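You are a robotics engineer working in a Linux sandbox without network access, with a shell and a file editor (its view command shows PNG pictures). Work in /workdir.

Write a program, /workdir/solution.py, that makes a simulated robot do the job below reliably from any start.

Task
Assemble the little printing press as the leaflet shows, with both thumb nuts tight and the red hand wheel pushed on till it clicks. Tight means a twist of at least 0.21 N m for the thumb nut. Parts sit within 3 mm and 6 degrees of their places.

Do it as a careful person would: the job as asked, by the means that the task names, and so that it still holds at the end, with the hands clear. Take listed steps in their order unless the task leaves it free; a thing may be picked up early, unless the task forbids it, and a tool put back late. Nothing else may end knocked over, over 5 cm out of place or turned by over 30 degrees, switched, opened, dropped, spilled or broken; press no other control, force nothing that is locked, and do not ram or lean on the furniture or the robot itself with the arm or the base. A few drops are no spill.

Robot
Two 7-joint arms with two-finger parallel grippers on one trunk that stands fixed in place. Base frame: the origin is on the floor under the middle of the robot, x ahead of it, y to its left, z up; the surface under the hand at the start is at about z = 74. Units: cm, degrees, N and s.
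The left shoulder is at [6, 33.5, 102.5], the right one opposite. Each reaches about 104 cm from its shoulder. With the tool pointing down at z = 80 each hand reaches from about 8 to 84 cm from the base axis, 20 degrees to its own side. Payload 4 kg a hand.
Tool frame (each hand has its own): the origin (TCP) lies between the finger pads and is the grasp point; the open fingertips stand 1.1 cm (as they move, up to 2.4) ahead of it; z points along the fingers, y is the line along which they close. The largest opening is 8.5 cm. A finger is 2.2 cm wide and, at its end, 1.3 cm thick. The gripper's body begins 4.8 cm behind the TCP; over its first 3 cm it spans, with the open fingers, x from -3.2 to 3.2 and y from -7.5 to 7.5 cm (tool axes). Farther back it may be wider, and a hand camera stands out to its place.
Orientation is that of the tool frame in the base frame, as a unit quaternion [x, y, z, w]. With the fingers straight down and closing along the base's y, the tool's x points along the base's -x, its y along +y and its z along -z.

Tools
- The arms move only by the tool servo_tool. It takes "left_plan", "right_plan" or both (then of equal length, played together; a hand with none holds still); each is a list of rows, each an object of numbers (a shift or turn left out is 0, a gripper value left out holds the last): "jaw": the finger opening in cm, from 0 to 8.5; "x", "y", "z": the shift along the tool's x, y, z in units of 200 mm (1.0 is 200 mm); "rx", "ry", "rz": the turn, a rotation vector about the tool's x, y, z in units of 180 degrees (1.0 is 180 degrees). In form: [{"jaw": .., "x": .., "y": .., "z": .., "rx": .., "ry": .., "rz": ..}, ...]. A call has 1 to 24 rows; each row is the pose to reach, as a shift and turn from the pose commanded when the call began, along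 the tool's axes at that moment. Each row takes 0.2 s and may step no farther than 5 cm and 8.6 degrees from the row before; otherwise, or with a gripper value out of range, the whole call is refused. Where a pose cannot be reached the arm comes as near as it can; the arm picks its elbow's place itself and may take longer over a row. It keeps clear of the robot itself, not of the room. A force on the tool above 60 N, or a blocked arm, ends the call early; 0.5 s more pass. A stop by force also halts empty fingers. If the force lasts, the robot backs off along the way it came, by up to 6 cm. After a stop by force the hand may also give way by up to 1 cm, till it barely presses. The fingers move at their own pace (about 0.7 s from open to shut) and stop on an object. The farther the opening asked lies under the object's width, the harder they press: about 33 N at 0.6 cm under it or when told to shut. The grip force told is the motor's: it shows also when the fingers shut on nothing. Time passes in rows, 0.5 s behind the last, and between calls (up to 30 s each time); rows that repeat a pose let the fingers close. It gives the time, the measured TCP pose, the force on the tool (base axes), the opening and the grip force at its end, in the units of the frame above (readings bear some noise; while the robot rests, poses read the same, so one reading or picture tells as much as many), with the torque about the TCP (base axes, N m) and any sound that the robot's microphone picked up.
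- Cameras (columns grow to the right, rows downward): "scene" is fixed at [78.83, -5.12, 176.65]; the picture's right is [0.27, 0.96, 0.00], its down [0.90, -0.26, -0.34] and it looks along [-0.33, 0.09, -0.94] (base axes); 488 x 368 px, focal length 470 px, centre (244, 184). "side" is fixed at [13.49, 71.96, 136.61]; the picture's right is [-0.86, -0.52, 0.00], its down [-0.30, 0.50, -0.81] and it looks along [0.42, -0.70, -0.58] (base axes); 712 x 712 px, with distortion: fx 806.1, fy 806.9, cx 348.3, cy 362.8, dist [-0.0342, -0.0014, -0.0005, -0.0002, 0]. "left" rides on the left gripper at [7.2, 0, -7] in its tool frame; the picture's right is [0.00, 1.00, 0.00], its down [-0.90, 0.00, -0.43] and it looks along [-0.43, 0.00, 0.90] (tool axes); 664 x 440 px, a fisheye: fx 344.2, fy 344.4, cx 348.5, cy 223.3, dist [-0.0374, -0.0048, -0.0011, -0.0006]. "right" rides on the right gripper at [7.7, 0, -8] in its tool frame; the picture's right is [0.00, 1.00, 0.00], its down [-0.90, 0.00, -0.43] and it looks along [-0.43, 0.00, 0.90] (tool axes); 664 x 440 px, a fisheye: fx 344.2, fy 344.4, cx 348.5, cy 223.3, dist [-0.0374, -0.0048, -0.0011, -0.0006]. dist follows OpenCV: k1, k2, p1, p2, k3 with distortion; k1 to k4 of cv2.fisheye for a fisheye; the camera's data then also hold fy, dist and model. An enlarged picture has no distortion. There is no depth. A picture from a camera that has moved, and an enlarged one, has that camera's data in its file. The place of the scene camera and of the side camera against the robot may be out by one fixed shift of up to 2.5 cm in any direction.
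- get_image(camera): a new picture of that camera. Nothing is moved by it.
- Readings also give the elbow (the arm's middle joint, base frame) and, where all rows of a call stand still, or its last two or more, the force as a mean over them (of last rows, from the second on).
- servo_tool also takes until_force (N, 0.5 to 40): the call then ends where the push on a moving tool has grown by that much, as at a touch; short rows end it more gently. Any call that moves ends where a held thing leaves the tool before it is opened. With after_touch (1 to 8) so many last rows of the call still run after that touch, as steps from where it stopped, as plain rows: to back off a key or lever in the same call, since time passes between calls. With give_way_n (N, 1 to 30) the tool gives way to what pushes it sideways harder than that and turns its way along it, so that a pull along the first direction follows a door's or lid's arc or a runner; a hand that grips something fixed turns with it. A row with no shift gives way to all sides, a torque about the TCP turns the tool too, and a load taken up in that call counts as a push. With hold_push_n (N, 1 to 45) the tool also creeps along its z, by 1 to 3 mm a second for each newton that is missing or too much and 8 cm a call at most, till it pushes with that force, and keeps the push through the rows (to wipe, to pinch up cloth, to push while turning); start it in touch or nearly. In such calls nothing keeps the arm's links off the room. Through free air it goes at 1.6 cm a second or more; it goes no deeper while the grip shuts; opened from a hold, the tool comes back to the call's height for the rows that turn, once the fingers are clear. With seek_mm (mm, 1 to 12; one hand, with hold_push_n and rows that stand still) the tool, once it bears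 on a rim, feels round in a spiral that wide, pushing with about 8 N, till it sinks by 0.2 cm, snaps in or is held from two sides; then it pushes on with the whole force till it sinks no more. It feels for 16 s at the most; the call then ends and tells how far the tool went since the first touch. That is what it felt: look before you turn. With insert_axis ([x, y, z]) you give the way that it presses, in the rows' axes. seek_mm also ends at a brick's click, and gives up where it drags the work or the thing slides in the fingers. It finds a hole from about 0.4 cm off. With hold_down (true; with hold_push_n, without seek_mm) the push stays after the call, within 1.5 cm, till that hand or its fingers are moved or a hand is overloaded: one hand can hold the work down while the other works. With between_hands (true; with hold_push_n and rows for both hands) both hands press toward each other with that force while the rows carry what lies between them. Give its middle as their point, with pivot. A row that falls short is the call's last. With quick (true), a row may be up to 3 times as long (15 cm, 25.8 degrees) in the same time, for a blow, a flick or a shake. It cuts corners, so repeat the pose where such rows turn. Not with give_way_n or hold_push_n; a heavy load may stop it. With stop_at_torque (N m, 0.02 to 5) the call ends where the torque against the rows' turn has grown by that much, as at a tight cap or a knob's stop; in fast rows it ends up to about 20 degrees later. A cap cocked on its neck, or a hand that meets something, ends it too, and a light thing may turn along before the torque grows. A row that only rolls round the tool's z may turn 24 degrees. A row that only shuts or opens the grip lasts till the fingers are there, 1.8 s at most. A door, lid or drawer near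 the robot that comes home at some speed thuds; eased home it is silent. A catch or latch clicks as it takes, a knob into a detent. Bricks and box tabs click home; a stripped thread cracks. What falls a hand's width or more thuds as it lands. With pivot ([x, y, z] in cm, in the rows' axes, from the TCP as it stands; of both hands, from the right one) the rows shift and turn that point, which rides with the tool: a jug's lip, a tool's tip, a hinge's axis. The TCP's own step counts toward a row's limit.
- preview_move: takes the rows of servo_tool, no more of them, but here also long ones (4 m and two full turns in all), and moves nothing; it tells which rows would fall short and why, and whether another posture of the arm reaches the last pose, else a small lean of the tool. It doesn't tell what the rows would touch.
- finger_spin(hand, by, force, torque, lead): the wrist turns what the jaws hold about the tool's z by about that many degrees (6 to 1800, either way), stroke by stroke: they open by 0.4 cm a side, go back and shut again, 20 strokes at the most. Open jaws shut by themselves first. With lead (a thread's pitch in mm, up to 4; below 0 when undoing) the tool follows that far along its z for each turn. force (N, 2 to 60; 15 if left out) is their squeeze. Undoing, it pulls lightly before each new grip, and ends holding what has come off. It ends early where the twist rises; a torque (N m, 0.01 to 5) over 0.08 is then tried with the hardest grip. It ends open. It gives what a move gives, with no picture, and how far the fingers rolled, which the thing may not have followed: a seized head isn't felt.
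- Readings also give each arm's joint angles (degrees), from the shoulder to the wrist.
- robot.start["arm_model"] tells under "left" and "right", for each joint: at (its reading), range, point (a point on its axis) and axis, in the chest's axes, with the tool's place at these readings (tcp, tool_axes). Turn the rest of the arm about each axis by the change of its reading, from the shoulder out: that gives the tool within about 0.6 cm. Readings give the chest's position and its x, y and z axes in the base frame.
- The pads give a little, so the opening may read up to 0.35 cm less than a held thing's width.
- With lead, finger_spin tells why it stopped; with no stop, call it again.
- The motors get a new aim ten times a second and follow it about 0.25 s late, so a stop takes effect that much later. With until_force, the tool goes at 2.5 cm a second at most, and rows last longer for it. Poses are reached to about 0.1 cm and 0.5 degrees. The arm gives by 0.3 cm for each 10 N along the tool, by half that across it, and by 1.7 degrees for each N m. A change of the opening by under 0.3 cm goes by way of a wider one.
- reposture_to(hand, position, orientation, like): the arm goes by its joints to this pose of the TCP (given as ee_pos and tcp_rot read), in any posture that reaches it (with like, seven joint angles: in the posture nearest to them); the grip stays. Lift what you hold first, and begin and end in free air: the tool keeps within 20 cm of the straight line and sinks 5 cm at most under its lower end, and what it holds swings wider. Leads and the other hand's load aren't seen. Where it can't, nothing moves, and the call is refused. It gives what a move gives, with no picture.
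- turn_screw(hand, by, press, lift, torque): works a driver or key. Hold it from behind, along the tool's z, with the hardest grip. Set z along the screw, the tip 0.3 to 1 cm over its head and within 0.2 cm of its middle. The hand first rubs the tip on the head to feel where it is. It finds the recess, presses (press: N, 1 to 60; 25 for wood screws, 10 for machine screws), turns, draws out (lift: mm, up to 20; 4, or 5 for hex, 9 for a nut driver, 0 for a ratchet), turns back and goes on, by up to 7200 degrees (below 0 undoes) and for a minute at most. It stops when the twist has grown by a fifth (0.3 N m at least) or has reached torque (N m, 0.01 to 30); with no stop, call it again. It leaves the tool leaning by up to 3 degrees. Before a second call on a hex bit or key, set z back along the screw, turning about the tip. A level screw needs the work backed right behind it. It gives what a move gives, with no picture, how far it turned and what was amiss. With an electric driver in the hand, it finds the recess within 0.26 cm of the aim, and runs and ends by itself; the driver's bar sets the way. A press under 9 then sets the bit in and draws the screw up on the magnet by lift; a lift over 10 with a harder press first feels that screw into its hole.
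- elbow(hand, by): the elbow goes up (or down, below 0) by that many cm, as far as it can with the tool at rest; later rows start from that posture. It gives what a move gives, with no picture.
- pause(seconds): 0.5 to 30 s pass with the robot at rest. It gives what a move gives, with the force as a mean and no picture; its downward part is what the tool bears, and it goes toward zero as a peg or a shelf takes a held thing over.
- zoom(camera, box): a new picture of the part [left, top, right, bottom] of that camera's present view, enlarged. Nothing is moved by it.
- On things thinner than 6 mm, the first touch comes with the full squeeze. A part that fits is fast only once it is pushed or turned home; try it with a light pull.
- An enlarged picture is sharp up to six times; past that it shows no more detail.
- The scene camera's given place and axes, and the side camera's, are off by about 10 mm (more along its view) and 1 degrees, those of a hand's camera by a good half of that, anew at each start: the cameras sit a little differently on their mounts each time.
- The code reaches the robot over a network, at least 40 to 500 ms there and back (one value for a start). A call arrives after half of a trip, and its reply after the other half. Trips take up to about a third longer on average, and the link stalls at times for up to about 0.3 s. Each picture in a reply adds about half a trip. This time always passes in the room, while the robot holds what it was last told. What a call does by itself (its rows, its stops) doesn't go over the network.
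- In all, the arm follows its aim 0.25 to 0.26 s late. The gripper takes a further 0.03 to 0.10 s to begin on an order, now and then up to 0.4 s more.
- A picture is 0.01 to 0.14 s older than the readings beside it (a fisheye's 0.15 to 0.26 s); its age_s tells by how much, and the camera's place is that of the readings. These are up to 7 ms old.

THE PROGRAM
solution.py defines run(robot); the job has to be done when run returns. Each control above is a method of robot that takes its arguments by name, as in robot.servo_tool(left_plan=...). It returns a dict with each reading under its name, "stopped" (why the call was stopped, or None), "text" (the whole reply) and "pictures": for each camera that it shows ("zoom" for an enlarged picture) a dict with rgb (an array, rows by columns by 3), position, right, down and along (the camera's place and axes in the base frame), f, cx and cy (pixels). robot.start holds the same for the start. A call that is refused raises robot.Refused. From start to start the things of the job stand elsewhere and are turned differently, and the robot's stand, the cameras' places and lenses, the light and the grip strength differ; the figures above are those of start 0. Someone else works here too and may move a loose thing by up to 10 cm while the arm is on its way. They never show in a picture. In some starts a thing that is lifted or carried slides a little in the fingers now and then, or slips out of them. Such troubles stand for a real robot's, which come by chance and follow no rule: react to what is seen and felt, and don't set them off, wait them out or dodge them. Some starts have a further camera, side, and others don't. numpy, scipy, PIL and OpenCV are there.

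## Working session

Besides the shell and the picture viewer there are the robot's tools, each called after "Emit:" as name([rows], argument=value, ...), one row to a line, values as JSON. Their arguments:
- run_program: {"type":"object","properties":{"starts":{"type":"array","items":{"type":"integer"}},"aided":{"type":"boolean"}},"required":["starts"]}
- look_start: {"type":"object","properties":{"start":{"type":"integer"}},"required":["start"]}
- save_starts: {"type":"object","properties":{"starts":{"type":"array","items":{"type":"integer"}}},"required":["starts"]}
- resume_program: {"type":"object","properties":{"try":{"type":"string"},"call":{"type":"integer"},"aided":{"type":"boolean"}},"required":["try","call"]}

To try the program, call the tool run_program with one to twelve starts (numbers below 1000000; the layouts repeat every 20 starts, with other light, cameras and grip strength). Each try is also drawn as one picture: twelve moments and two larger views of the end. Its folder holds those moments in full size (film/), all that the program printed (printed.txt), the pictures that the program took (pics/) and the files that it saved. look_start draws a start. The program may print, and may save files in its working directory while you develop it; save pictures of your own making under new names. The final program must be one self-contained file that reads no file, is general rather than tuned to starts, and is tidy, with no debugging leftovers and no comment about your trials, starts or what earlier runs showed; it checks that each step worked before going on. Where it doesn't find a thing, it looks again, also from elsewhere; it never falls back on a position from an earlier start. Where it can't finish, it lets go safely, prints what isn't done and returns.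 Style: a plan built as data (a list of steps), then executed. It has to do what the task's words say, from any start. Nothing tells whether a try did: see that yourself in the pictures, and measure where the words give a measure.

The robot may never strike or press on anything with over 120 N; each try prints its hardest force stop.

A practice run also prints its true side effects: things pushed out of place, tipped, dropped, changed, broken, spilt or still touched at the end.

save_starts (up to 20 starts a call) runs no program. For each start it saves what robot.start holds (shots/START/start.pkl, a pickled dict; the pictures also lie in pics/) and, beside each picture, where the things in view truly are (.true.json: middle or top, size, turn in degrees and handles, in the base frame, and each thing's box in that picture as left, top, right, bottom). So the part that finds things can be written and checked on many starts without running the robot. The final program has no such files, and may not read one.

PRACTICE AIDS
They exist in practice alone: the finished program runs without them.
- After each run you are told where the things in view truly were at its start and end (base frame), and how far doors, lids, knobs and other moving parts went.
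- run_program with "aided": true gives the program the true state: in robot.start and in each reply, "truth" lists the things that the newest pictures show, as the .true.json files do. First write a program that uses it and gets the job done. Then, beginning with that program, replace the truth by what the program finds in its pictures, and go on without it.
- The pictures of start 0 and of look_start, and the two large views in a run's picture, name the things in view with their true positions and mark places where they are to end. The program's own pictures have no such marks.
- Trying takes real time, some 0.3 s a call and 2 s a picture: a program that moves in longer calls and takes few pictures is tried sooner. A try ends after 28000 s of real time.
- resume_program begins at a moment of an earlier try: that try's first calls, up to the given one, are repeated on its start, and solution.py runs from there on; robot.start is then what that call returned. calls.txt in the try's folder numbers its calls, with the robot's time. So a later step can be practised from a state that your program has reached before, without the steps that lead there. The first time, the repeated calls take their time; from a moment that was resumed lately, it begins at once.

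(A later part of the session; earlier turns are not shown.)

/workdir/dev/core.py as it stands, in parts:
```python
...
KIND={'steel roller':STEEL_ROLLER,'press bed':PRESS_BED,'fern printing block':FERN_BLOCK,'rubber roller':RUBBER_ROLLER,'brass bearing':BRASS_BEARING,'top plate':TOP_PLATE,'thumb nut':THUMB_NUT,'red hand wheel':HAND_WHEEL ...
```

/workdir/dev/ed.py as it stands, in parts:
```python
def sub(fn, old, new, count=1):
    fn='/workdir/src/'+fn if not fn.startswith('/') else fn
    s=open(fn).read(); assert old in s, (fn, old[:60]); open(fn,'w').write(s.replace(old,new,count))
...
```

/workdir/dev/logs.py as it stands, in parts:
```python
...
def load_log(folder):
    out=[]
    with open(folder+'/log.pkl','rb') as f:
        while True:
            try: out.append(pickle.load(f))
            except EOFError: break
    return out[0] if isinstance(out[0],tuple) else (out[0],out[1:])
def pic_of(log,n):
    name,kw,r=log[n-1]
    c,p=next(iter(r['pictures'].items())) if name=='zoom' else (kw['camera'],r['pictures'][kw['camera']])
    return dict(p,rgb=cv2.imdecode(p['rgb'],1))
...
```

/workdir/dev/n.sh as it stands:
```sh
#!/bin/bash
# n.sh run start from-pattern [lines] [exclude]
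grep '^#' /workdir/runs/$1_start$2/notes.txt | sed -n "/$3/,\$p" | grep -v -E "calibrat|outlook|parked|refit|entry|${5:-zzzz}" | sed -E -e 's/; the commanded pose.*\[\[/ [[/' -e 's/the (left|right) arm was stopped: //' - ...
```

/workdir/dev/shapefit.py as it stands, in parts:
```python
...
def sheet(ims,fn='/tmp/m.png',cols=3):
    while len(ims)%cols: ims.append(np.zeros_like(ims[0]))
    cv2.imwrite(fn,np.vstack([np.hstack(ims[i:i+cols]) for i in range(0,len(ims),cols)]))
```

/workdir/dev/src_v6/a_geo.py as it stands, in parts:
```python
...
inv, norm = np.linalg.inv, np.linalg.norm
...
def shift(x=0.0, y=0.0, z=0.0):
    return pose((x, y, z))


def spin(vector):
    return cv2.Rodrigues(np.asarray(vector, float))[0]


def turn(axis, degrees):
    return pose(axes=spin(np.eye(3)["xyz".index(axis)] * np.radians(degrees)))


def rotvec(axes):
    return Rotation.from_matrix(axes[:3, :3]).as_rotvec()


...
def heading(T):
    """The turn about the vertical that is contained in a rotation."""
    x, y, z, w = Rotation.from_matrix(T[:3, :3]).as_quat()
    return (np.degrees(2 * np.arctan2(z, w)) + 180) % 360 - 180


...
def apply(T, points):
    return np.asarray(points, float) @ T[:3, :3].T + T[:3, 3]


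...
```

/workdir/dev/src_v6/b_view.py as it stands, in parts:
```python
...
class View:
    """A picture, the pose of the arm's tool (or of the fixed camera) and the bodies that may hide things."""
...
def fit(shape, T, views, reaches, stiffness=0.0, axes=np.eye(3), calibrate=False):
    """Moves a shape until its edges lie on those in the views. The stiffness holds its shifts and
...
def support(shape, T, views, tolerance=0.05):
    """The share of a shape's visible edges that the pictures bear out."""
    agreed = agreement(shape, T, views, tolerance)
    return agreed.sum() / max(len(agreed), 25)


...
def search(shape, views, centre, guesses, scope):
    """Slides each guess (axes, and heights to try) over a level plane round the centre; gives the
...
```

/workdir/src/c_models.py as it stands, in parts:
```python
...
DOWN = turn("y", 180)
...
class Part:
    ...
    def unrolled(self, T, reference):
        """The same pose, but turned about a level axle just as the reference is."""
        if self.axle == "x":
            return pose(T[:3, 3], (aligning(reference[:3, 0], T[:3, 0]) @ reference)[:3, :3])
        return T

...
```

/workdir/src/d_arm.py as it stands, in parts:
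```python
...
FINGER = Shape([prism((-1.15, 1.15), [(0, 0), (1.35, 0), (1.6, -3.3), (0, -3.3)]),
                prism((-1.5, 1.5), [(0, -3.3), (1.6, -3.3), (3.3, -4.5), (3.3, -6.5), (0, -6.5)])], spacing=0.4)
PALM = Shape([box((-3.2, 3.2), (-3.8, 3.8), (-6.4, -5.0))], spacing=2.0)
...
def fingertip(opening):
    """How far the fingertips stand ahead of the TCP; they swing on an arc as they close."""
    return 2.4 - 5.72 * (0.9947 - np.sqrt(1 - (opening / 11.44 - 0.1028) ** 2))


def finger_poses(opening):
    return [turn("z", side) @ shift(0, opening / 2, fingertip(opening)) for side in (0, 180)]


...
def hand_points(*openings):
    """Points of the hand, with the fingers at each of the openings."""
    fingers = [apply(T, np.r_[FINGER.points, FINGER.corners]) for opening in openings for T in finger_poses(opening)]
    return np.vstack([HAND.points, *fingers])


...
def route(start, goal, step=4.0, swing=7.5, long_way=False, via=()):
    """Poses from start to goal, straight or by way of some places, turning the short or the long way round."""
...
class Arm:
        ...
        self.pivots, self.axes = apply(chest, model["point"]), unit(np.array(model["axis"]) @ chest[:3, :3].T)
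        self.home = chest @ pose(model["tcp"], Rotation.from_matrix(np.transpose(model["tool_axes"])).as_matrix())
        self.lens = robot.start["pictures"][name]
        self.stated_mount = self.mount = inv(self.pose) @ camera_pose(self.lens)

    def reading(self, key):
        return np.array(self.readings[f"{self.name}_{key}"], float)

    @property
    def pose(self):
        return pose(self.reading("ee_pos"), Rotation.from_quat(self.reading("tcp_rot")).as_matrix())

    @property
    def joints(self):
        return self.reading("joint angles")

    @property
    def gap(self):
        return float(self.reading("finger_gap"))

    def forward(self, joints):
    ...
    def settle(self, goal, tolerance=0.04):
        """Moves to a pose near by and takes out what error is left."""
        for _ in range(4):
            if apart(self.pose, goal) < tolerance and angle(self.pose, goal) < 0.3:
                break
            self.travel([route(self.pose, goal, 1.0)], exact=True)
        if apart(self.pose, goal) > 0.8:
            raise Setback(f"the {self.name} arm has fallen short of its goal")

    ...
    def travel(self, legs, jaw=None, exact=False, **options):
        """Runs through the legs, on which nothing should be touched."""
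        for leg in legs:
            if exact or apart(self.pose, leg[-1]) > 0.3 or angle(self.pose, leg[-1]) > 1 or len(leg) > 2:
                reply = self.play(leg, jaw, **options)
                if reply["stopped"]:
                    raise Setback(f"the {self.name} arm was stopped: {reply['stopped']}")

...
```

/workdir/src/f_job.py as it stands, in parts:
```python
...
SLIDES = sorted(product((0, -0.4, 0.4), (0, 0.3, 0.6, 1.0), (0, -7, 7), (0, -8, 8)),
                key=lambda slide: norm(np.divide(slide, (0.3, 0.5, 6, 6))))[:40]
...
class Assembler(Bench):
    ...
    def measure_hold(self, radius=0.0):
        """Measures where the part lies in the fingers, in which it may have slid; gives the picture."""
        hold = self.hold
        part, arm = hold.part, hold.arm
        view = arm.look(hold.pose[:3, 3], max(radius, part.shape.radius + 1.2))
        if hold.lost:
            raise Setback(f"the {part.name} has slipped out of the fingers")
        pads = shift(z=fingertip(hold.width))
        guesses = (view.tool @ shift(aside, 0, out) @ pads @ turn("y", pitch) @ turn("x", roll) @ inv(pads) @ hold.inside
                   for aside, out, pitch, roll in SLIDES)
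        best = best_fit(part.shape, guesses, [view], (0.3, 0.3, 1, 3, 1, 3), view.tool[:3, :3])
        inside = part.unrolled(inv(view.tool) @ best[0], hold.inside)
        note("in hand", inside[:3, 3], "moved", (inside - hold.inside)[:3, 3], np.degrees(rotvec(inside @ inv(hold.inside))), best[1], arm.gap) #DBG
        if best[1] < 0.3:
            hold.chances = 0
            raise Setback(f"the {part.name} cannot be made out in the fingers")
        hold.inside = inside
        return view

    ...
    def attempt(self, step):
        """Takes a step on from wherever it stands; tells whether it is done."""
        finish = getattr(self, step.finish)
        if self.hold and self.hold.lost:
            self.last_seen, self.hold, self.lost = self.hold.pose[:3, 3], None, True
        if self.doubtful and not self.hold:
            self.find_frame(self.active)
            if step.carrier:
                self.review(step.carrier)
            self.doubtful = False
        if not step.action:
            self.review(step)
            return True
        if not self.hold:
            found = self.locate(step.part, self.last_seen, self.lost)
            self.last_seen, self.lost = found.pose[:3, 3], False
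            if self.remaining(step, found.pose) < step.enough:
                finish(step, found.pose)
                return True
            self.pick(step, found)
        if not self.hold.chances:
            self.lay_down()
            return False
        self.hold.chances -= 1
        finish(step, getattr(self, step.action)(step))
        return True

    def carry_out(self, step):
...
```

```bash
cd /workdir; cat > /tmp/e.py <<'E'
exec(open('/workdir/dev/ed.py').read())
sub('f_job.py','''        finish(step, getattr(self, step.action)(step))
        return True
''','''        try:
            left_at = getattr(self, step.action)(step)
        except Setback:
            self.doubtful = True
            raise
        finish(step, left_at)
        return True
''')
E
python /tmp/e.py; grep '^#' runs/020_start216/notes.txt | awk '{n=substr($1,2)+0; if(n>=105&&n<=207)print}' | grep -v parked | sed -E 's/; the commanded pose.*\[\[/ [[/' | cut -c1-190; echo; grep '^#' runs/017_start210/notes.txt | awk '{n=substr($1,2)+0; if(n>=100&&n<=165)print}' | grep -v parked | cut -c1-190;  echo; grep '^#' runs/014_start188/notes.txt | awk '{n=substr($1,2)+0; if(n>=100&&n<=150)print}' | grep -v parked | cut -c1-190
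```

```text
#108 229s examined press bed [59.11 10.79 75.85] [59.32 10.79 75.06] 169.86 0.09 0.76 left [20.9 41.7 -3.2 65.8 2.2 73 -24.1]
#108 229s grasps 24 [1.01 1.01 2.51 2.51 5.51 5.51 7.01 7.01]
#108 229s grasp left [58.3 5.09 77] 79.86 0.09 5.6 7 True 1.01
#113 241s again [-0.01 -0 0.03] 0.88
#116 248s shut [0.02 -0.02 -0.03] 5.58 [0.8 0.1 0.1]
#119 253s in hand [-5.86 -0.05 1.99] moved [-0.03 -0.02 0.03] [0.35 -0.01 0.17] 0.82 5.58
#125 268s in hand [-5.67 -0.17 0.18] moved [0.19 -0.11 -1.81] [-0.12 -19.34 1.71] 0.64 5.66
#125 268s refit [-0.06 -0.02 -0] 0.06 0.76
#133 280s entry [-0.27 -0.35 -0.35] 0.92 [51.4 41.1 30.8 104.2 -2.5 48.1 -115.5]
#134 282s fed 4 0.27 [-0.27 -0.35 0.27] [-0.4 0.3 1.1] None
#135 285s fed 8 0.26 [-0.15 -0.32 0.26] [0.5 -0.6 0.1] None
#136 302s t: 302.0
#136 302s fed 0 0.25 [0 -0 0.25] [2 5.4 6.7] None
#137 304s fed 8 0.22 [-0.11 -0.01 0.22] [0.7 2.2 1.4] None
#138 322s t: 321.7
#138 322s fed 0 0.22 [0 -0 0.22] [1.8 0.2 7] None
#139 323s SETBACK the press bed caught on its way in [[45.22 20.09 82.39]]
#140 325s SETBACK the press bed cannot be seated as it is held [[45.22 20.1 82.38]]
#145 340s laid [41.2 46.92 75.34] 0.54 [-0 -0.04 0.19] 18.89
#156 353s examined press bed [41.2 46.92 75.34] [41.34 46.92 75.06] 0.65 0.5 0.84 left [27.5 26 26.3 105.9 8.1 52.3 -99.9]
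#156 353s grasps 36 [2.04 2.04 5.54 5.54 7.04 7.04 8.04 8.04]
#156 353s grasp left [41.39 41.12 77] -89.35 0.5 5.6 7 True 2.04
#163 367s again [-0.01 -0 -0.01] 0.97
#166 373s shut [0.06 0.02 -0.03] 5.59 [0.2 -0.2 0.1]
#169 377s in hand [5.76 0.01 1.97] moved [0.02 0.01 0.01] [0.29 -0.33 0.12] 0.92 5.59
#174 389s in hand [5.77 0.01 1.96] moved [0 -0 -0.01] [0.16 -0.01 -0.01] 0.89 5.59
#174 389s refit [-0.08 -0.01 0] 0.19 0.21
#184 412s frame found 1.5 [-0.38 -0.97 0] 0.59 0.73
#184 412s SETBACK the press frame had to be looked for [[44.57 21.68 94.81]]
#191 437s in hand [5.75 0.01 1.97] moved [-0.02 0 0.01] [0.13 0.02 0] 0.87 5.59
#191 437s refit [0.01 0.07 0] -0.29 0.87
#196 444s entry [-0 -0.01 -0.02] 0.16 [46.4 37.5 20.8 102.3 -17.7 43.4 -106.8]
#197 447s fed 4 -0.02 [-0 -0 -0.02] [0.1 0.4 0.3] None
#197 447s centred [-0 -0 0] [0.1 0.4 0.3]
#207 458s refit [0.02 -0.03 0] 0 0.79
#207 458s confirm press bed [-0.02 0.03 -0.01] 0.43 0.89
#207 458s STEP set the fern block in the bed

#103 180s examined press bed [57.81 26.71 75.94] [58.06 26.39 75.07] 32.79 0.63 0.86 left [-0.9 35.6 -12.8 79.9 7.9 66.1 -12.9]
#103 180s grasps 12 [1.05 1.05 5.05 5.05 7.05 7.05 11.05 11.05]
#103 180s grasp left [54.93 31.28 77.01] -57.21 0.63 5.6 7 True 1.05
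#109 190s again [0.01 0.01 0.02] 0.68
#112 196s shut [0.02 0.04 -0.12] 5.62 [-1.1 0.8 1.7]
#115 199s in hand [-4.51 -0.08 2.07] moved [1.3 -0.03 0] [-0.59 -1.44 -0.85] 0.53 0.01
#115 199s SETBACK the press bed cannot be seated as it is held [[54.94 31.27 80.07]]
#117 204s SETBACK the left arm was stopped: stopped in row 1 (left hand): the held thing left the tool; the commanded pose is now the measured one [[55.12 31.25 80.33]]
#122 217s   change [62.61 19.81 75.44] 138
#122 217s   change [61.11 24.91 75.44] 11
#122 217s   change [59.01 23.71 75.44] 11
#122 217s   change [52.71 33.01 75.44] 161
#122 217s   change [54.81 26.41 75.44] 46
#130 224s examined press bed [54.81 26.41 75.44] [57.86 26.63 75.1] 33.16 1.09 0.79 left [7.3 31.3 -0.5 87.7 0.4 61.3 -7.7]
#138 232s examined press bed [57.86 26.63 75.1] [57.88 26.66 75.19] 33.16 0.51 0.74 left [32.2 28.6 6.5 106.9 9.2 29.4 -34.5]
#138 232s grasps 16 [1.04 1.04 4.54 4.54 5.04 5.04 7.04 7.04]
#138 232s grasp left [54.7 31.5 77.14] -56.84 0.51 5.6 7 True 1.04
#146 245s again [-0.01 0.01 -0.01] 0.87
#149 251s shut [-0 -0 -0.11] 5.6 [0 0.1 -0.6]
#152 254s in hand [-5.83 -0.01 2.09] moved [-0.05 -0.01 0.01] [-0.16 -0.3 0.13] 0.84 5.6
#157 263s in hand [-5.83 -0.01 2.06] moved [0 0.01 -0.02] [0.09 -0.12 -0] 0.91 5.6
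#157 263s refit [-0 -0.05 0] 0.06 0.75
#165 270s entry [0.07 0.03 0.01] 0.34 [45.6 36.6 23.8 104.5 -20 42.7 -101.4]

#104 180s examined press bed [53.48 34.45 75.95] [53.55 34.37 75.12] 28.73 0.07 0.93 left [-7.4 30.7 -8.1 86.2 4.5 64.1 -1.8]
#104 180s grasps 20 [1.01 1.01 2.51 2.51 5.01 5.01 7.01 7.01]
#104 180s grasp left [50.77 39.45 77.06] -61.27 0.07 5.6 7 True 1.01
#108 189s again [0.01 -0.01 -0] 0.39
#111 194s shut [-0.06 0.08 0.02] 5.62 [0.3 0.3 -0.1]
#114 198s in hand [-5.33 0.09 2.2] moved [0.41 0.06 0.3] [-0.1 -14.61 0.28] 0.54 0
#114 198s SETBACK the press bed cannot be seated as it is held [[50.94 39.38 80.11]]
#119 212s   change [48.08 39.85 75.45] 58
#119 212s   change [52.28 42.25 75.45] 37
#119 212s   change [51.38 32.95 75.45] 13
#119 212s   change [56.18 35.35 75.45] 58
#119 212s   change [53.78 30.85 75.45] 10
#119 212s   change [57.68 27.55 75.45] 75
#127 219s examined press bed [56.18 35.35 75.45] [53.58 34.45 75.11] 28.56 0.36 0.86 left [1.5 34.1 7.6 81 -4.5 65.8 6.9]
#135 227s examined press bed [53.58 34.45 75.11] [53.61 34.48 75.12] 28.58 0.23 0.83 left [26.3 10.3 11 134.2 8 19.1 -22.9]
#135 227s grasps 20 [1.02 1.02 3.52 3.52 5.02 5.02 7.02 7.02]
#135 227s grasp left [50.83 39.56 77.07] -61.42 0.23 5.6 7 True 1.02
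#139 236s again [0.01 -0 0.01] 0.79
#142 241s shut [-0.05 -0.05 -0.02] 5.6 [-0.1 0.7 0]
#145 244s in hand [-5.8 0.03 1.95] moved [-0.06 0.02 -0.02] [0.01 -0.78 0.04] 0.91 5.6
#150 255s in hand [-5.78 0.04 1.93] moved [0.02 0.01 -0.02] [-0.23 0.2 -0.09] 0.95 5.6
#150 255s refit [-0 -0.06 0] 0.03 0.69
```

```bash
cd /workdir; cat > /tmp/a.py <<'E'
exec(open('/workdir/dev/logs.py').read())
np.set_printoptions(precision=2,suppress=True,linewidth=200)
ims=[];lab=[]
for s,a,b,h in ((216,113,134,'left'),):
    st,log=load_log(f'runs/020_start{s}')
    for n in range(a,b+1):
        name,kw,r=log[n-1]
        if name=='zoom': ims.append(np.ascontiguousarray(pic_of(log,n)['rgb'][:,:,::-1])); lab.append(f'{s} {n}'); continue
        R=Rotation.from_quat(r[h+'_tcp_rot']).as_matrix()
        print(n,name,{k:(len(v) if 'plan' in k else v) for k,v in kw.items()}, r.get('t'), r.get(h+'_ee_pos'), round(heading(pose(axes=R)@DOWN)), r.get(h+'_ft_force'),r.get(h+'_torque'),r.get(h+'_finger_gap'),r.get('heard'), (r.get('stopped') or '')[:20])
        if n in (120,121,122,123):
            for row in kw.get(h+'_plan',[]):
                T=P@pose(np.array([row[k] for k in 'xyz'])*20,spin(np.array([row['r'+k] for k in 'xyz'])*np.pi)); print('      ',T[:3,3],round(heading(T@DOWN)),'bed centre',apply(T,(-5.86,0,2)))
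        P=pose(r[h+'_ee_pos'],R)
sheet(ims,cols=3,size=600,labels=lab)
E
python /tmp/a.py; head -12 runs/020_start216/notes.txt | grep frame; grep calibrated runs/020_start216/notes.txt
```

```text
114 servo_tool {'left_plan': 6, 'until_force': 5} 244.0 [58.29, 5.0, 78.27] 80 [-0.3, 0.1, 0.1] [-0.01, -0.01, 0.03] 7.07 None 
115 servo_tool {'left_plan': 6, 'until_force': 5} 246.2 [58.25, 5.08, 76.95] 80 [-0.1, -0.4, -0.7] [-0.03, 0.01, 0.0] 7.07 None 
116 servo_tool {'left_plan': 1} 248.3 [58.32, 5.05, 77.04] 80 [0.8, 0.1, 0.1] [-0.03, -0.01, 0.0] 5.58 None 
117 servo_tool {'left_plan': 6, 'until_force': 12} 251.3 [58.3, 5.1, 79.96] 80 [0.0, 0.0, -0.1] [-0.04, 0.02, 0.01] 5.58 None 
118 pause {'seconds': 0.5} 252.8 [58.3, 5.11, 79.94] 80 [-0.1, 0.3, -0.6] [-0.08, -0.01, 0.01] 5.58 None 
120 servo_tool {'left_plan': 1} 255.1 [58.28, 5.13, 80.46] 80 [-0.5, -0.1, -1.2] [-0.05, -0.03, -0.02] 5.58 None 
       [58.3   5.11 80.46] 80 bed centre [59.27 10.89 78.46]
121 servo_tool {'left_plan': 22} 260.5 [45.18, 26.95, 90.41] -119 [-0.6, 0.4, -0.9] [0.09, 0.08, -0.23] 5.58 None 
       [58.05  6.63 80.72] 88 bed centre [58.28 12.49 78.72]
       [57.82  8.14 83.12] 95 bed centre [57.3  13.97 81.12]
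       [57.59  9.64 85.52] 102 bed centre [56.33 15.37 83.52]
       [57.35 11.15 87.92] 109 bed centre [55.38 16.67 85.92]
       [57.12 12.66 88.  ] 117 bed centre [54.46 17.88 86.  ]
       [56.89 14.17 90.4 ] 124 bed centre [53.58 19.01 88.4 ]
       [56.65 15.67 90.4 ] 131 bed centre [52.76 20.05 88.39]
       [56.42 17.18 90.4 ] 139 bed centre [52.   21.03 88.39]
       [56.18 18.69 88.  ] 146 bed centre [51.31 21.94 85.99]
       [55.95 20.2  87.3 ] 153 bed centre [50.7 22.8 85.3]
       [55.72 21.7  84.9 ] 161 bed centre [50.18 23.62 82.9 ]
       [55.48 23.21 82.62] 168 bed centre [49.75 24.41 80.61]
       [55.25 24.72 82.62] 175 bed centre [49.41 25.18 80.61]
       [55.02 26.23 82.62] -177 bed centre [49.16 25.94 80.61]
       [54.78 27.73 83.9 ] -170 bed centre [49.01 26.7  81.9 ]
       [53.46 27.98 86.3 ] -163 bed centre [47.87 26.22 84.3 ]
       [51.92 27.98 88.7 ] -155 bed centre [46.6  25.53 86.7 ]
       [50.38 27.98 88.7 ] -148 bed centre [45.42 24.87 86.7 ]
       [48.85 27.98 88.73] -141 bed centre [44.32 24.26 86.73]
       [47.31 27.98 88.77] -133 bed centre [43.3  23.72 86.77]
       [45.78 27.99 89.36] -126 bed centre [42.34 23.24 87.36]
       [45.24 26.98 90.46] -119 bed centre [42.43 21.84 88.46]
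122 servo_tool {'left_plan': 4} 262.3 [44.93, 20.9, 90.61] -90 [-6.8, 4.0, 2.3] [-0.12, -0.03, -0.45] 5.66 None 
       [45.25 25.43 90.47] -112 bed centre [43.12 19.98 88.46]
       [45.25 23.9  90.47] -104 bed centre [43.83 18.22 88.46]
       [45.24 22.36 90.47] -97 bed centre [44.56 16.55 88.46]
       [45.24 20.83 90.47] -90 bed centre [45.3  14.97 88.46]
123 servo_tool {'left_plan': 16, 'until_force': 8} 266.6 [45.65, 20.81, 82.54] -89 [0.6, -0.3, -1.0] [0.07, -0.01, 0.04] 5.66 None 
       [44.95 20.9  90.11] -90 bed centre [44.94 15.02 88.15]
       [44.97 20.89 89.62] -90 bed centre [44.96 15.02 87.65]
       [44.99 20.89 89.12] -90 bed centre [44.99 15.02 87.15]
       [45.01 20.88 88.62] -90 bed centre [45.01 15.01 86.65]
       [45.03 20.88 88.13] -90 bed centre [45.04 15.01 86.15]
       [45.05 20.87 87.63] -90 bed centre [45.06 15.   85.65]
       [45.06 20.87 87.13] -90 bed centre [45.08 15.   85.15]
       [45.08 20.86 86.63] -90 bed centre [45.11 15.   84.65]
       [45.1  20.86 86.14] -90 bed centre [45.13 14.99 84.15]
       [45.12 20.85 85.64] -90 bed centre [45.16 14.99 83.65]
       [45.14 20.85 85.14] -90 bed centre [45.18 14.99 83.15]
       [45.16 20.84 84.65] -90 bed centre [45.2  14.98 82.65]
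       [45.18 20.84 84.15] -90 bed centre [45.23 14.98 82.15]
       [45.2  20.84 83.65] -90 bed centre [45.25 14.98 81.65]
       [45.22 20.83 83.16] -90 bed centre [45.27 14.97 81.15]
       [45.24 20.83 82.66] -90 bed centre [45.3  14.97 80.65]
124 pause {'seconds': 0.5} 268.1 [45.65, 20.82, 82.5] -89 [0.2, 0.2, -0.7] [0.07, 0.01, 0.02] 5.66 None 
126 servo_tool {'left_plan': 3} 272.2 [45.22, 20.68, 82.68] -88 [1.1, 6.7, 4.5] [-0.22, 0.24, -0.23] 5.66 None 
127 servo_tool {'left_plan': 1} 273.5 [45.26, 20.66, 82.61] -88 [3.2, 16.0, 8.9] [-0.5, 0.44, -0.5] 5.66 None 
128 servo_tool {'left_plan': 1} 274.6 [45.24, 20.65, 82.6] -88 [6.5, 22.3, 14.5] [-0.77, 0.65, -0.68] 5.66 None 
129 servo_tool {'left_plan': 1} 275.8 [45.22, 20.63, 82.59] -88 [6.2, 29.9, 20.2] [-1.08, 0.88, -0.92] 5.66 None 
130 servo_tool {'left_plan': 1} 277.0 [45.48, 20.52, 82.14] -87 [9.8, 33.7, 21.0] [-1.19, 0.45, -0.41] 5.66 None 
131 servo_tool {'left_plan': 1} 278.1 [45.13, 19.69, 82.06] -86 [9.2, 24.8, 20.5] [-1.06, -0.27, 0.39] 5.66 None 
132 servo_tool {'left_plan': 1} 279.3 [44.87, 19.88, 81.64] -88 [5.8, 17.8, 14.5] [-0.98, 0.12, 0.31] 5.66 None 
133 servo_tool {'left_plan': 1} 280.5 [44.86, 19.89, 81.62] -88 [1.6, 10.7, 7.6] [-0.73, 0.11, 0.24] 5.66 None 
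134 servo_tool {'left_plan': 11, 'until_force': 4} 282.3 [44.86, 19.89, 81.59] -88 [-0.4, 0.3, 1.1] [-0.08, -0.03, 0.03] 5.66 None stopped in row 4 (le
#18 49s frame [45.2 14.8 74.6] -3 leaflet [67.17 14.15 74.3] 1
#30 76s calibrated right [45.2 15 74.67] [0.04 -0.1 0.08] [0.72 0.33 0.06] [0.75 0.7 0.77 0.8]
#44 111s calibrated left [45.22 14.99 74.55] [-0.02 -0.03 -0.05] [0.03 -0.37 0.22] [0.74 0.83 0.74 0.79]
```

View /tmp/m.png

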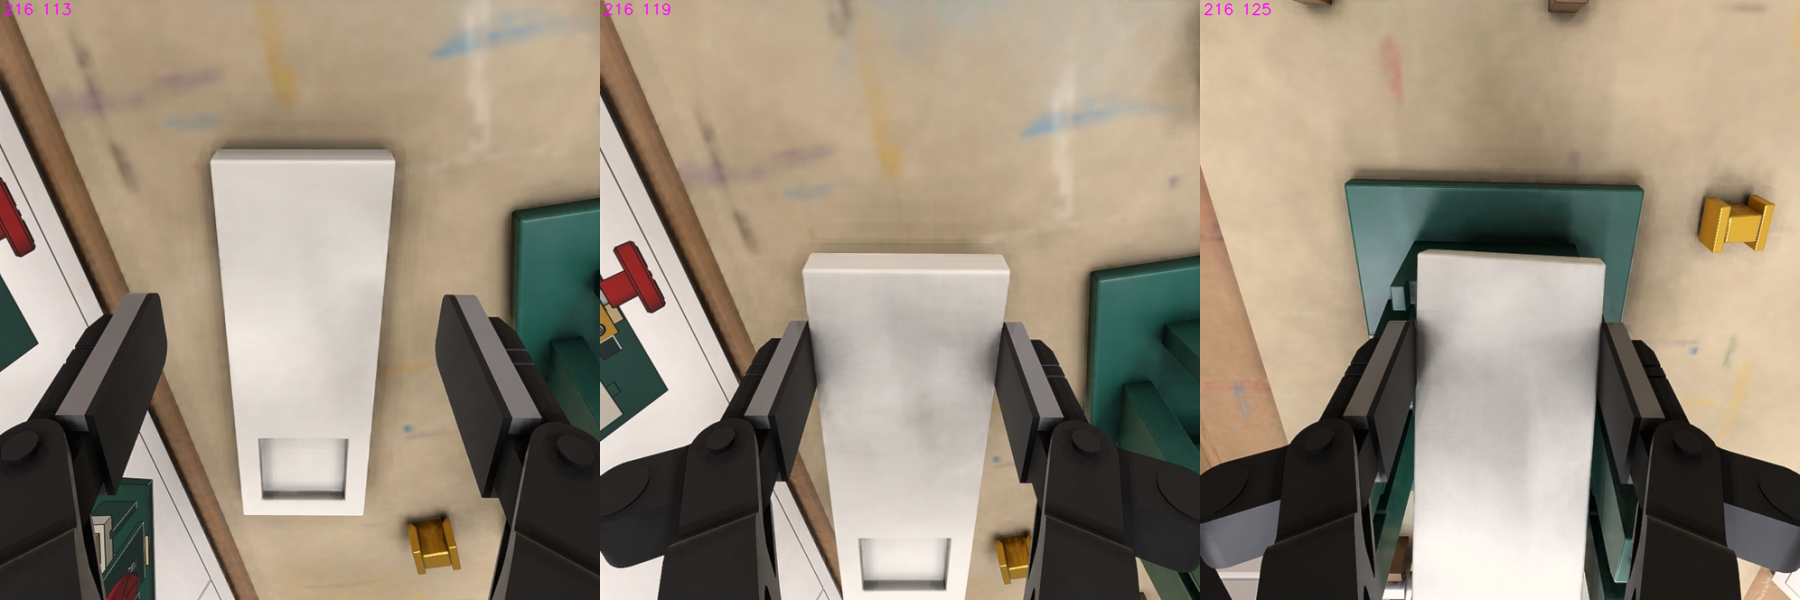

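```bash
cd /workdir; cat > /tmp/e.py <<'E'
exec(open('/workdir/dev/ed.py').read())
sub('d_arm.py','self.travel([route(self.pose, goal, 1.0)], exact=True)','self.travel([route(self.pose, goal, 1.0)], exact=True, until_force=10)')
sub('f_job.py','''    @property
    def points(self):
        """Points of the hand and of the part in it."""
        return np.r_[hand_points(self.width), apply(self.inside, np.r_[self.part.shape.points, self.part.shape.corners])]
''','''    def slid(self, aside=0.0, out=0.0, pitch=0.0, roll=0.0):
        """The part's pose in the tool's axes if it has slid and turned between the fingertips."""
        tips = shift(z=fingertip(self.width))
        return shift(aside, 0, out) @ tips @ turn("y", pitch) @ turn("x", roll) @ inv(tips) @ self.inside

    @property
    def points(self):
        """Points of the hand and of the part in it, which may sag."""
        load = np.r_[self.part.shape.points, self.part.shape.corners]
        return np.vstack([hand_points(self.width), *(apply(self.slid(pitch=sag), load) for sag in (-8, 8))])
''')
sub('f_job.py','''        pads = shift(z=fingertip(hold.width))
        guesses = (view.tool @ shift(aside, 0, out) @ pads @ turn("y", pitch) @ turn("x", roll) @ inv(pads) @ hold.inside
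                   for aside, out, pitch, roll in SLIDES)
''','''        guesses = (view.tool @ hold.slid(*slide) for slide in SLIDES)
''')
E
python /tmp/e.py; sleep 420; grep start /tmp/hand/log.txt
```

```text
017_start201 20 499
017_start200 20 512
017_start202 22 560
017_start203 24 641
```

```bash
cd /workdir; cat > dev/t_inhand.py <<'E'
exec(open('/workdir/dev/core.py').read())
np.set_printoptions(precision=2,suppress=True,linewidth=220)
cv2.setNumThreads(1)
PARTS={p.name:p for p in KIND.values()}
def records(pattern='*'):
    for f in sorted(glob.glob(f'/tmp/hand/{pattern}.pkl')):
        for r in pickle.load(open(f,'rb')):
            arm=type('A',(),dict(mount=r['mount']))()
            hand=[(PALM,r['tool']),*[(FINGER,r['tool']@T) for T in finger_poses(r['gap'])]]
            r['view']=View(dict(r['pic'],rgb=cv2.imdecode(r['pic']['rgb'],1)),arm,r['tool'],hand); r['P']=PARTS[r['part']]
            yield r
def delta(a,b): return np.r_[(a-b)[:3,3],np.degrees(rotvec(a@inv(b)))]
if __name__=='__main__':
  for r in records(sys.argv[1]):
    v,P=r['view'],r['P']; T0=v.tool@r['prior']
    T1=fit(P.shape,T0,[v],(0.3,0.2,0.12,0.08,0.05,0.05),(0.3,0.3,1,3,1,3),v.tool[:3,:3])
    T2=fit(P.shape,T0,[v],(0.12,0.08,0.05,0.05),(6,3,6,10,5,10),v.tool[:3,:3])
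    s=lambda T: support(P.shape,T,[v],0.04)
    print(r['tag'][-3:],r['n'],r['part'][:6],'H' if r['radius'] else 'p',f"prior {s(T0):.2f} | stiff {s(T2):.2f}",delta(P.unrolled(inv(v.tool)@T2,r['prior']),r['prior'])[[0,2,4]],f"| first {s(T1):.2f}",delta(P.unrolled(inv(v.tool)@T1,r['prior']),r['prior'])[[0,2,4]],f"| used {s(v.tool@r['post']):.2f}",delta(r['post'],r['prior']))
E
python dev/t_inhand.py '017_start20[23]'
```

```text
202 73 steel  p prior 0.69 | stiff 0.73 [-0.   -0.   -0.12] | first 0.76 [-0.01 -0.02 -0.51] | used 0.76 [-0.01  0.01 -0.02  0.   -0.51 -0.01]
202 78 steel  H prior 0.81 | stiff 0.81 [ 0.   -0.   -0.05] | first 0.83 [ 0.01 -0.02  0.31] | used 0.83 [ 0.01  0.   -0.02 -0.    0.31  0.07]
202 117 press  p prior 0.37 | stiff 0.55 [-0.01  0.    0.9 ] | first 0.77 [-0.08 -0.01 -0.09] | used 0.77 [-0.08  0.06 -0.01 -0.04 -0.09 -0.45]
202 122 press  H prior 0.79 | stiff 0.83 [-0.01 -0.    0.05] | first 0.84 [-0.02 -0.02 -0.18] | used 0.84 [-0.02 -0.   -0.02  0.33 -0.18  0.03]
202 154 fern b p prior 0.44 | stiff 0.52 [-0.01 -0.    0.63] | first 0.76 [-0.09 -0.01 -1.09] | used 0.87 [-0.08  0.06 -0.01 -5.85 -0.95 -0.11]
202 159 fern b H prior 0.63 | stiff 0.76 [ 0.    0.   -1.25] | first 0.76 [-0.01  0.02 -1.67] | used 0.76 [-0.01  0.03  0.02  0.24 -1.67 -0.57]
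202 195 rubber p prior 0.80 | stiff 0.81 [-0.    0.01  0.05] | first 0.81 [ 0.    0.02 -0.2 ] | used 0.81 [ 0.   -0.    0.02 -0.   -0.2  -0.  ]
202 200 rubber H prior 0.77 | stiff 0.76 [ 0.    0.   -0.12] | first 0.77 [-0.01 -0.01 -0.75] | used 0.77 [-0.01  0.   -0.01 -0.   -0.75 -0.01]
202 235 bearin p prior 0.36 | stiff 0.39 [0.   0.   0.24] | first 0.52 [-0.16 -0.04  5.11] | used 0.71 [ 0.04  0.04 -0.03  0.08 24.38 -0.59]
202 261 bearin p prior 0.56 | stiff 0.57 [-0.01 -0.   -0.04] | first 0.74 [-0.03 -0.01  1.81] | used 0.79 [-0.19 -0.01  0.25 -0.56  3.1   0.2 ]
202 287 bearin p prior 0.58 | stiff 0.79 [-0.03 -0.02  0.55] | first 0.84 [-0.06 -0.    0.1 ] | used 0.84 [-0.06  0.   -0.    0.29  0.1   0.41]
202 292 bearin H prior 0.76 | stiff 0.79 [ 0.   -0.    0.75] | first 0.80 [-0.    0.    1.43] | used 0.80 [-0.    0.    0.    0.26  1.43 -0.28]
202 348 bearin p prior 0.60 | stiff 0.77 [ 0.02  0.02 -0.47] | first 0.78 [ 0.04  0.01 -0.51] | used 0.78 [ 0.04  0.02  0.01  0.27 -0.51 -0.  ]
202 353 bearin H prior 0.74 | stiff 0.80 [ 0.01  0.01 -0.18] | first 0.81 [ 0.02  0.01 -0.32] | used 0.81 [ 0.02 -0.01  0.01 -0.17 -0.32  0.  ]
202 391 top pl p prior 0.84 | stiff 0.92 [-0.    0.02  0.06] | first 0.95 [-0.02  0.05 -0.15] | used 0.95 [-0.02 -0.    0.05 -0.29 -0.15 -0.09]
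202 397 top pl H prior 0.92 | stiff 0.93 [ 0.  -0.   0.1] | first 0.93 [ 0.01 -0.01  0.12] | used 0.93 [ 0.01 -0.   -0.01  0.13  0.12  0.03]
202 431 thumb  p prior 0.75 | stiff 0.74 [-0.    0.    0.61] | first 0.86 [-0.04  0.02  2.44] | used 0.86 [-0.04 -0.    0.02  0.15  2.44 -0.06]
202 434 thumb  H prior 0.83 | stiff 0.84 [0.   0.01 0.3 ] | first 0.89 [-0.01  0.03  0.44] | used 0.89 [-0.01  0.    0.03 -0.38  0.44  0.01]
202 487 thumb  p prior 0.65 | stiff 0.76 [ 0.01  0.01 -0.48] | first 0.79 [ 0.02  0.02 -0.02] | used 0.79 [ 0.02  0.    0.02 -0.19 -0.02 -0.08]
202 492 thumb  H prior 0.69 | stiff 0.81 [-0.01  0.    1.07] | first 0.85 [-0.02  0.03  1.54] | used 0.85 [-0.02  0.    0.03 -0.31  1.54 -0.21]
202 540 hand w p prior 0.70 | stiff 0.87 [-0.02 -0.01 -0.13] | first 0.90 [-0.04  0.   -0.04] | used 0.90 [-0.04 -0.01  0.    0.   -0.04  0.15]
202 545 hand w H prior 0.81 | stiff 0.85 [-0.01 -0.01 -0.03] | first 0.86 [-0.01 -0.    0.02] | used 0.86 [-0.01  0.   -0.   -0.    0.02  0.01]
203 68 steel  p prior 0.68 | stiff 0.76 [ 0.01  0.   -0.08] | first 0.76 [ 0.02 -0.   -0.02] | used 0.77 [ 0.02  0.01 -0.    0.   -0.02  0.14]
203 73 steel  H prior 0.78 | stiff 0.80 [-0.   -0.   -0.12] | first 0.81 [ 0.01 -0.02 -0.01] | used 0.81 [ 0.01 -0.   -0.02  0.   -0.01  0.06]
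203 92 steel  H prior 0.38 | stiff 0.53 [0.   0.01 2.02] | first 0.73 [0.1  0.04 0.95] | used 0.81 [-0.01 -0.    0.28  0.   -1.04 -0.01]
203 131 press  p prior 0.85 | stiff 0.88 [-0.   -0.02  0.15] | first 0.88 [ 0.   -0.03  0.17] | used 0.88 [ 0.    0.   -0.03  0.42  0.17  0.08]
203 136 press  H prior 0.35 | stiff 0.52 [0.01 0.01 0.3 ] | first 0.60 [0.2  0.13 3.78] | used 0.82 [ 0.05 -0.02  0.3  -0.2   2.91  0.15]
203 172 fern b p prior 0.56 | stiff 0.90 [-0.02 -0.    2.24] | first 0.94 [-0.04  0.02  2.16] | used 0.94 [-0.04  0.01  0.02 -0.45  2.16 -0.01]
203 197 fern b p prior 0.59 | stiff 0.88 [-0.03 -0.01  0.98] | first 0.93 [-0.05  0.    0.79] | used 0.93 [-0.05  0.    0.    0.7   0.79  0.3 ]
203 201 fern b H prior 0.71 | stiff 0.72 [-0.   -0.   -0.15] | first 0.77 [-0.03  0.    0.8 ] | used 0.77 [-0.03  0.02  0.   -0.59  0.8  -0.66]
203 239 rubber p prior 0.72 | stiff 0.76 [ 0.   -0.   -0.49] | first 0.77 [ 0.01  0.01 -0.78] | used 0.76 [ 0.01 -0.01  0.01  0.   -0.78 -0.07]
203 244 rubber H prior 0.70 | stiff 0.72 [-0.   -0.   -0.41] | first 0.71 [-0.   -0.   -0.41] | used 0.71 [-0.   -0.01 -0.   -0.   -0.41  0.05]
203 281 bearin p prior 0.66 | stiff 0.78 [-0.02 -0.01 -0.09] | first 0.84 [-0.05  0.01 -0.44] | used 0.84 [-0.05  0.01  0.01  0.69 -0.44  0.49]
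203 286 bearin H prior 0.75 | stiff 0.76 [ 0.    0.   -0.37] | first 0.77 [-0.01  0.01 -0.54] | used 0.77 [-0.01 -0.01  0.01  0.42 -0.54 -0.06]
203 321 bearin p prior 0.72 | stiff 0.79 [ 0.01  0.01 -0.11] | first 0.80 [ 0.01  0.01 -0.02] | used 0.80 [ 0.01  0.01  0.01  0.56 -0.02 -0.29]
203 326 bearin H prior 0.80 | stiff 0.83 [0.01 0.01 0.03] | first 0.82 [ 0.02 -0.    0.21] | used 0.82 [ 0.02 -0.   -0.    0.19  0.21  0.17]
203 359 top pl p prior 0.86 | stiff 0.93 [ 0.01  0.01 -0.25] | first 0.93 [ 0.01  0.02 -0.27] | used 0.93 [ 0.01 -0.01  0.02  0.01 -0.27 -0.06]
203 420 top pl p prior 0.57 | stiff 0.80 [ 0.    0.   -0.13] | first 0.85 [ 0.02  0.   -0.12] | used 0.85 [ 0.02 -0.    0.    0.26 -0.12 -0.62]
203 445 top pl p prior 0.82 | stiff 0.91 [-0.01  0.   -0.22] | first 0.92 [-0.02  0.01 -0.3 ] | used 0.92 [-0.02 -0.    0.01 -0.08 -0.3  -0.18]
203 450 top pl H prior 0.90 | stiff 0.89 [ 0.01 -0.    0.09] | first 0.90 [ 0.01 -0.01  0.11] | used 0.90 [ 0.01  0.   -0.01  0.14  0.11  0.01]
203 483 thumb  p prior 0.51 | stiff 0.66 [-0.01 -0.01  0.97] | first 0.75 [-0.03  0.    1.62] | used 0.80 [-0.12  0.    0.07  0.13  2.86 -0.21]
203 486 thumb  H prior 0.86 | stiff 0.89 [ 0.    0.   -0.58] | first 0.87 [-0.    0.01 -0.69] | used 0.87 [-0.    0.01  0.01  0.54 -0.69 -0.03]
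203 567 thumb  p prior 0.73 | stiff 0.78 [-0.01 -0.01  0.63] | first 0.85 [-0.03  0.    1.93] | used 0.85 [-0.03 -0.02  0.    0.11  1.93 -0.11]
203 571 thumb  H prior 0.80 | stiff 0.83 [0.   0.01 0.5 ] | first 0.84 [-0.01  0.03  0.63] | used 0.84 [-0.01  0.    0.03  0.15  0.63 -0.  ]
203 620 hand w p prior 0.76 | stiff 0.87 [ 0.01  0.01 -0.21] | first 0.88 [ 0.01  0.01 -0.15] | used 0.88 [ 0.01 -0.01  0.01 -0.   -0.15 -0.03]
203 627 hand w H prior 0.79 | stiff 0.89 [-0.01 -0.01 -0.  ] | first 0.89 [-0.02 -0.    0.07] | used 0.89 [-0.02 -0.   -0.    0.    0.07 -0.04]
```

```bash
cd /workdir; python - <<'E'
import glob,re,numpy as np,collections
D=collections.defaultdict(list)
for f in sorted(glob.glob('/workdir/runs/0[12][0-9]_*/notes.txt')):
    if f.split('/')[-2][:3] not in('014','017','020'): continue
    L=open(f).read().split('\n')
    for i,l in enumerate(L):
        m=re.search(r'examined (.*?) \[(.*?)\] \[(.*?)\] (\S+) (\S+) (\S+) (left|right)',l)
        if m and 'grasps' in L[i+1] and float(m[5])<12:
            z=float(m[3].split()[2]); D[m[1]].append((float(m[5]),z,float(m[6])))
for k,v in D.items():
    v=np.array(v); print(k,len(v),'tilt',np.percentile(v[:,0],[50,80,95,100]).round(1),'z',np.percentile(v[:,1],[0,5,50,95]).round(2),'score',np.percentile(v[:,2],[0,10,50]).round(2))
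E
for s in 200 202 208; do dev/n.sh 017 $s "STEP set the fern" 14; done; grep start /tmp/hand/log.txt
```

```text
steel roller 38 tilt [ 0.2  0.3  0.9 11.3] z [76.1  76.53 76.67 76.72] score [0.57 0.68 0.72]
press bed 43 tilt [0.2 0.6 3.2 4.2] z [75.06 75.06 75.12 75.21] score [0.66 0.74 0.8 ]
fern block 51 tilt [2.  2.7 5.1 8.8] z [75.21 75.24 75.33 80.06] score [0.63 0.68 0.76]
rubber roller 35 tilt [0.1 0.2 0.4 1. ] z [76.73 76.77 76.85 76.89] score [0.68 0.76 0.79]
bearing 105 tilt [1.1 1.5 2.  3.2] z [74.73 75.33 75.41 75.47] score [0.69 0.73 0.79]
top plate 41 tilt [0.3 0.5 1.  8.7] z [75.03 75.06 75.12 75.18] score [0.6  0.74 0.84]
thumb nut 69 tilt [1.5 2.6 4.1 5.5] z [74.89 74.95 75.5  75.56] score [0.71 0.75 0.79]
hand wheel 34 tilt [0.1 0.3 0.6 9.3] z [77.37 77.86 77.94 78.02] score [0.77 0.81 0.86]
#129 227s STEP set the fern block in the bed
#141 248s examined fern block [40.4 5.72 75.92] [40.86 5.71 75.28] 177.72 5.17 0.63 left
#141 248s grasps 26 [1.43 1.43 4.27 4.27 6.21 6.21 7.43 7.43]
#141 248s grasp left [40.94 5.51 77.57] 177.72 5.17 4 5.4 True 1.43
#145 266s again [0.02 0 0.03] 0.73
#148 271s shut [0.06 -0.01 -0.02] 4.05 [-0.2 0 0.5]
#151 274s in hand [-0.03 0.06 2.35] moved [0.04 0.06 0.03] [-6 0.69 -0.67] 0.74 4.05
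#156 286s in hand [-0.07 0.06 2.44] moved [-0.05 -0 0.09] [0.46 -1.8 0.13] 0.75 4.05
#161 295s fed 4 0.32 [-0.01 0 0.32] [-0.2 -0.8 -0.4] None
#162 297s fed 8 0.34 [-0 0.02 0.34] [-0.1 -0.1 1.3] None
#163 309s t: 308.9
#163 309s fed 0 -0.13 [0 0 -0.13] [1.3 0.1 1.2] None
#167 312s confirm fern block [0.16 0.09 0.02] 0.56 0.87
#167 312s STEP lay the rubber roller in the upper slots
#132 227s STEP set the fern block in the bed
#144 249s examined fern block [50.51 6.96 75.95] [50.35 6.73 75.33] 32.9 5.37 0.76 left
#144 249s grasps 40 [0.45 0.45 1.45 3.29 3.29 4.29 4.29 6.45]
#144 249s grasp left [50.55 6.8 77.67] -57.1 5.37 3.6 5 True 0.45
#148 260s again [0 0 0.01] 0.64
#151 264s shut [0.02 -0.03 -0.03] 3.63 [0 0 1.2]
#154 268s in hand [-0.1 0.06 2.37] moved [-0.08 0.06 -0.01] [-5.85 -0.95 -0.11] 0.83 3.63
#159 274s in hand [-0.11 0.09 2.39] moved [-0.01 0.03 0.02] [0.24 -1.67 -0.57] 0.76 3.63
#168 286s fed 4 -0.06 [-0.04 0.03 -0.06] [1 0.5 0.5] None
#172 290s confirm fern block [-0.03 0.07 -0.01] 1.44 0.8
#172 290s STEP lay the rubber roller in the upper slots
#184 313s examined rubber roller [37.91 -16.44 75.95] [38.19 -17.01 76.89] 0.02 0.17 0.82 right
#184 313s grasps 84 [0.01 0.01 1.01 1.01 1.01 1.01 2.01 2.01]
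#184 313s grasp right [38.19 -17.01 78.46] 0.02 0.17 2.8 4.2 True 0.01
#135 226s STEP set the fern block in the bed
#147 246s examined fern block [30.38 12.77 75.97] [30.65 12.65 75.35] 98.18 3.5 0.72 left
#147 246s grasps 22 [0.29 0.29 3.13 3.13 6.29 6.29 7.29 7.29]
#147 246s grasp left [30.71 12.78 77.69] 8.18 3.5 3.6 5 True 0.29
#152 257s again [0.01 0.02 0.03] 0.71
#155 262s shut [-0.08 -0.03 -0.08] 3.66 [0.4 -0.8 0.1]
#158 265s in hand [-0.05 0.07 2.51] moved [-0.12 0.07 0.08] [-7.21 -2.77 -1.13] 0.76 3.66
#163 280s in hand [-0.06 0.06 2.53] moved [-0 -0.01 0.02] [0.26 -0.09 0.15] 0.8 3.66
#169 288s fed 4 -0.05 [0.02 -0.03 -0.05] [-0.8 1.4 0.8] None
#173 291s confirm fern block [0.09 0.04 -0.01] 0.26 0.92
#173 291s STEP lay the rubber roller in the upper slots
#185 315s examined rubber roller [37.58 -12.13 75.97] [38.23 -12.06 76.84] -0.01 0.06 0.8 right
#185 315s grasps 76 [0.01 0.01 1.01 1.01 1.01 1.01 1.01 1.01]
#185 315s grasp right [38.23 -12.06 78.41] -0.01 0.06 2.8 4.2 True 0.01
017_start201 20 499
017_start200 20 512
017_start202 22 560
017_start203 24 641
```

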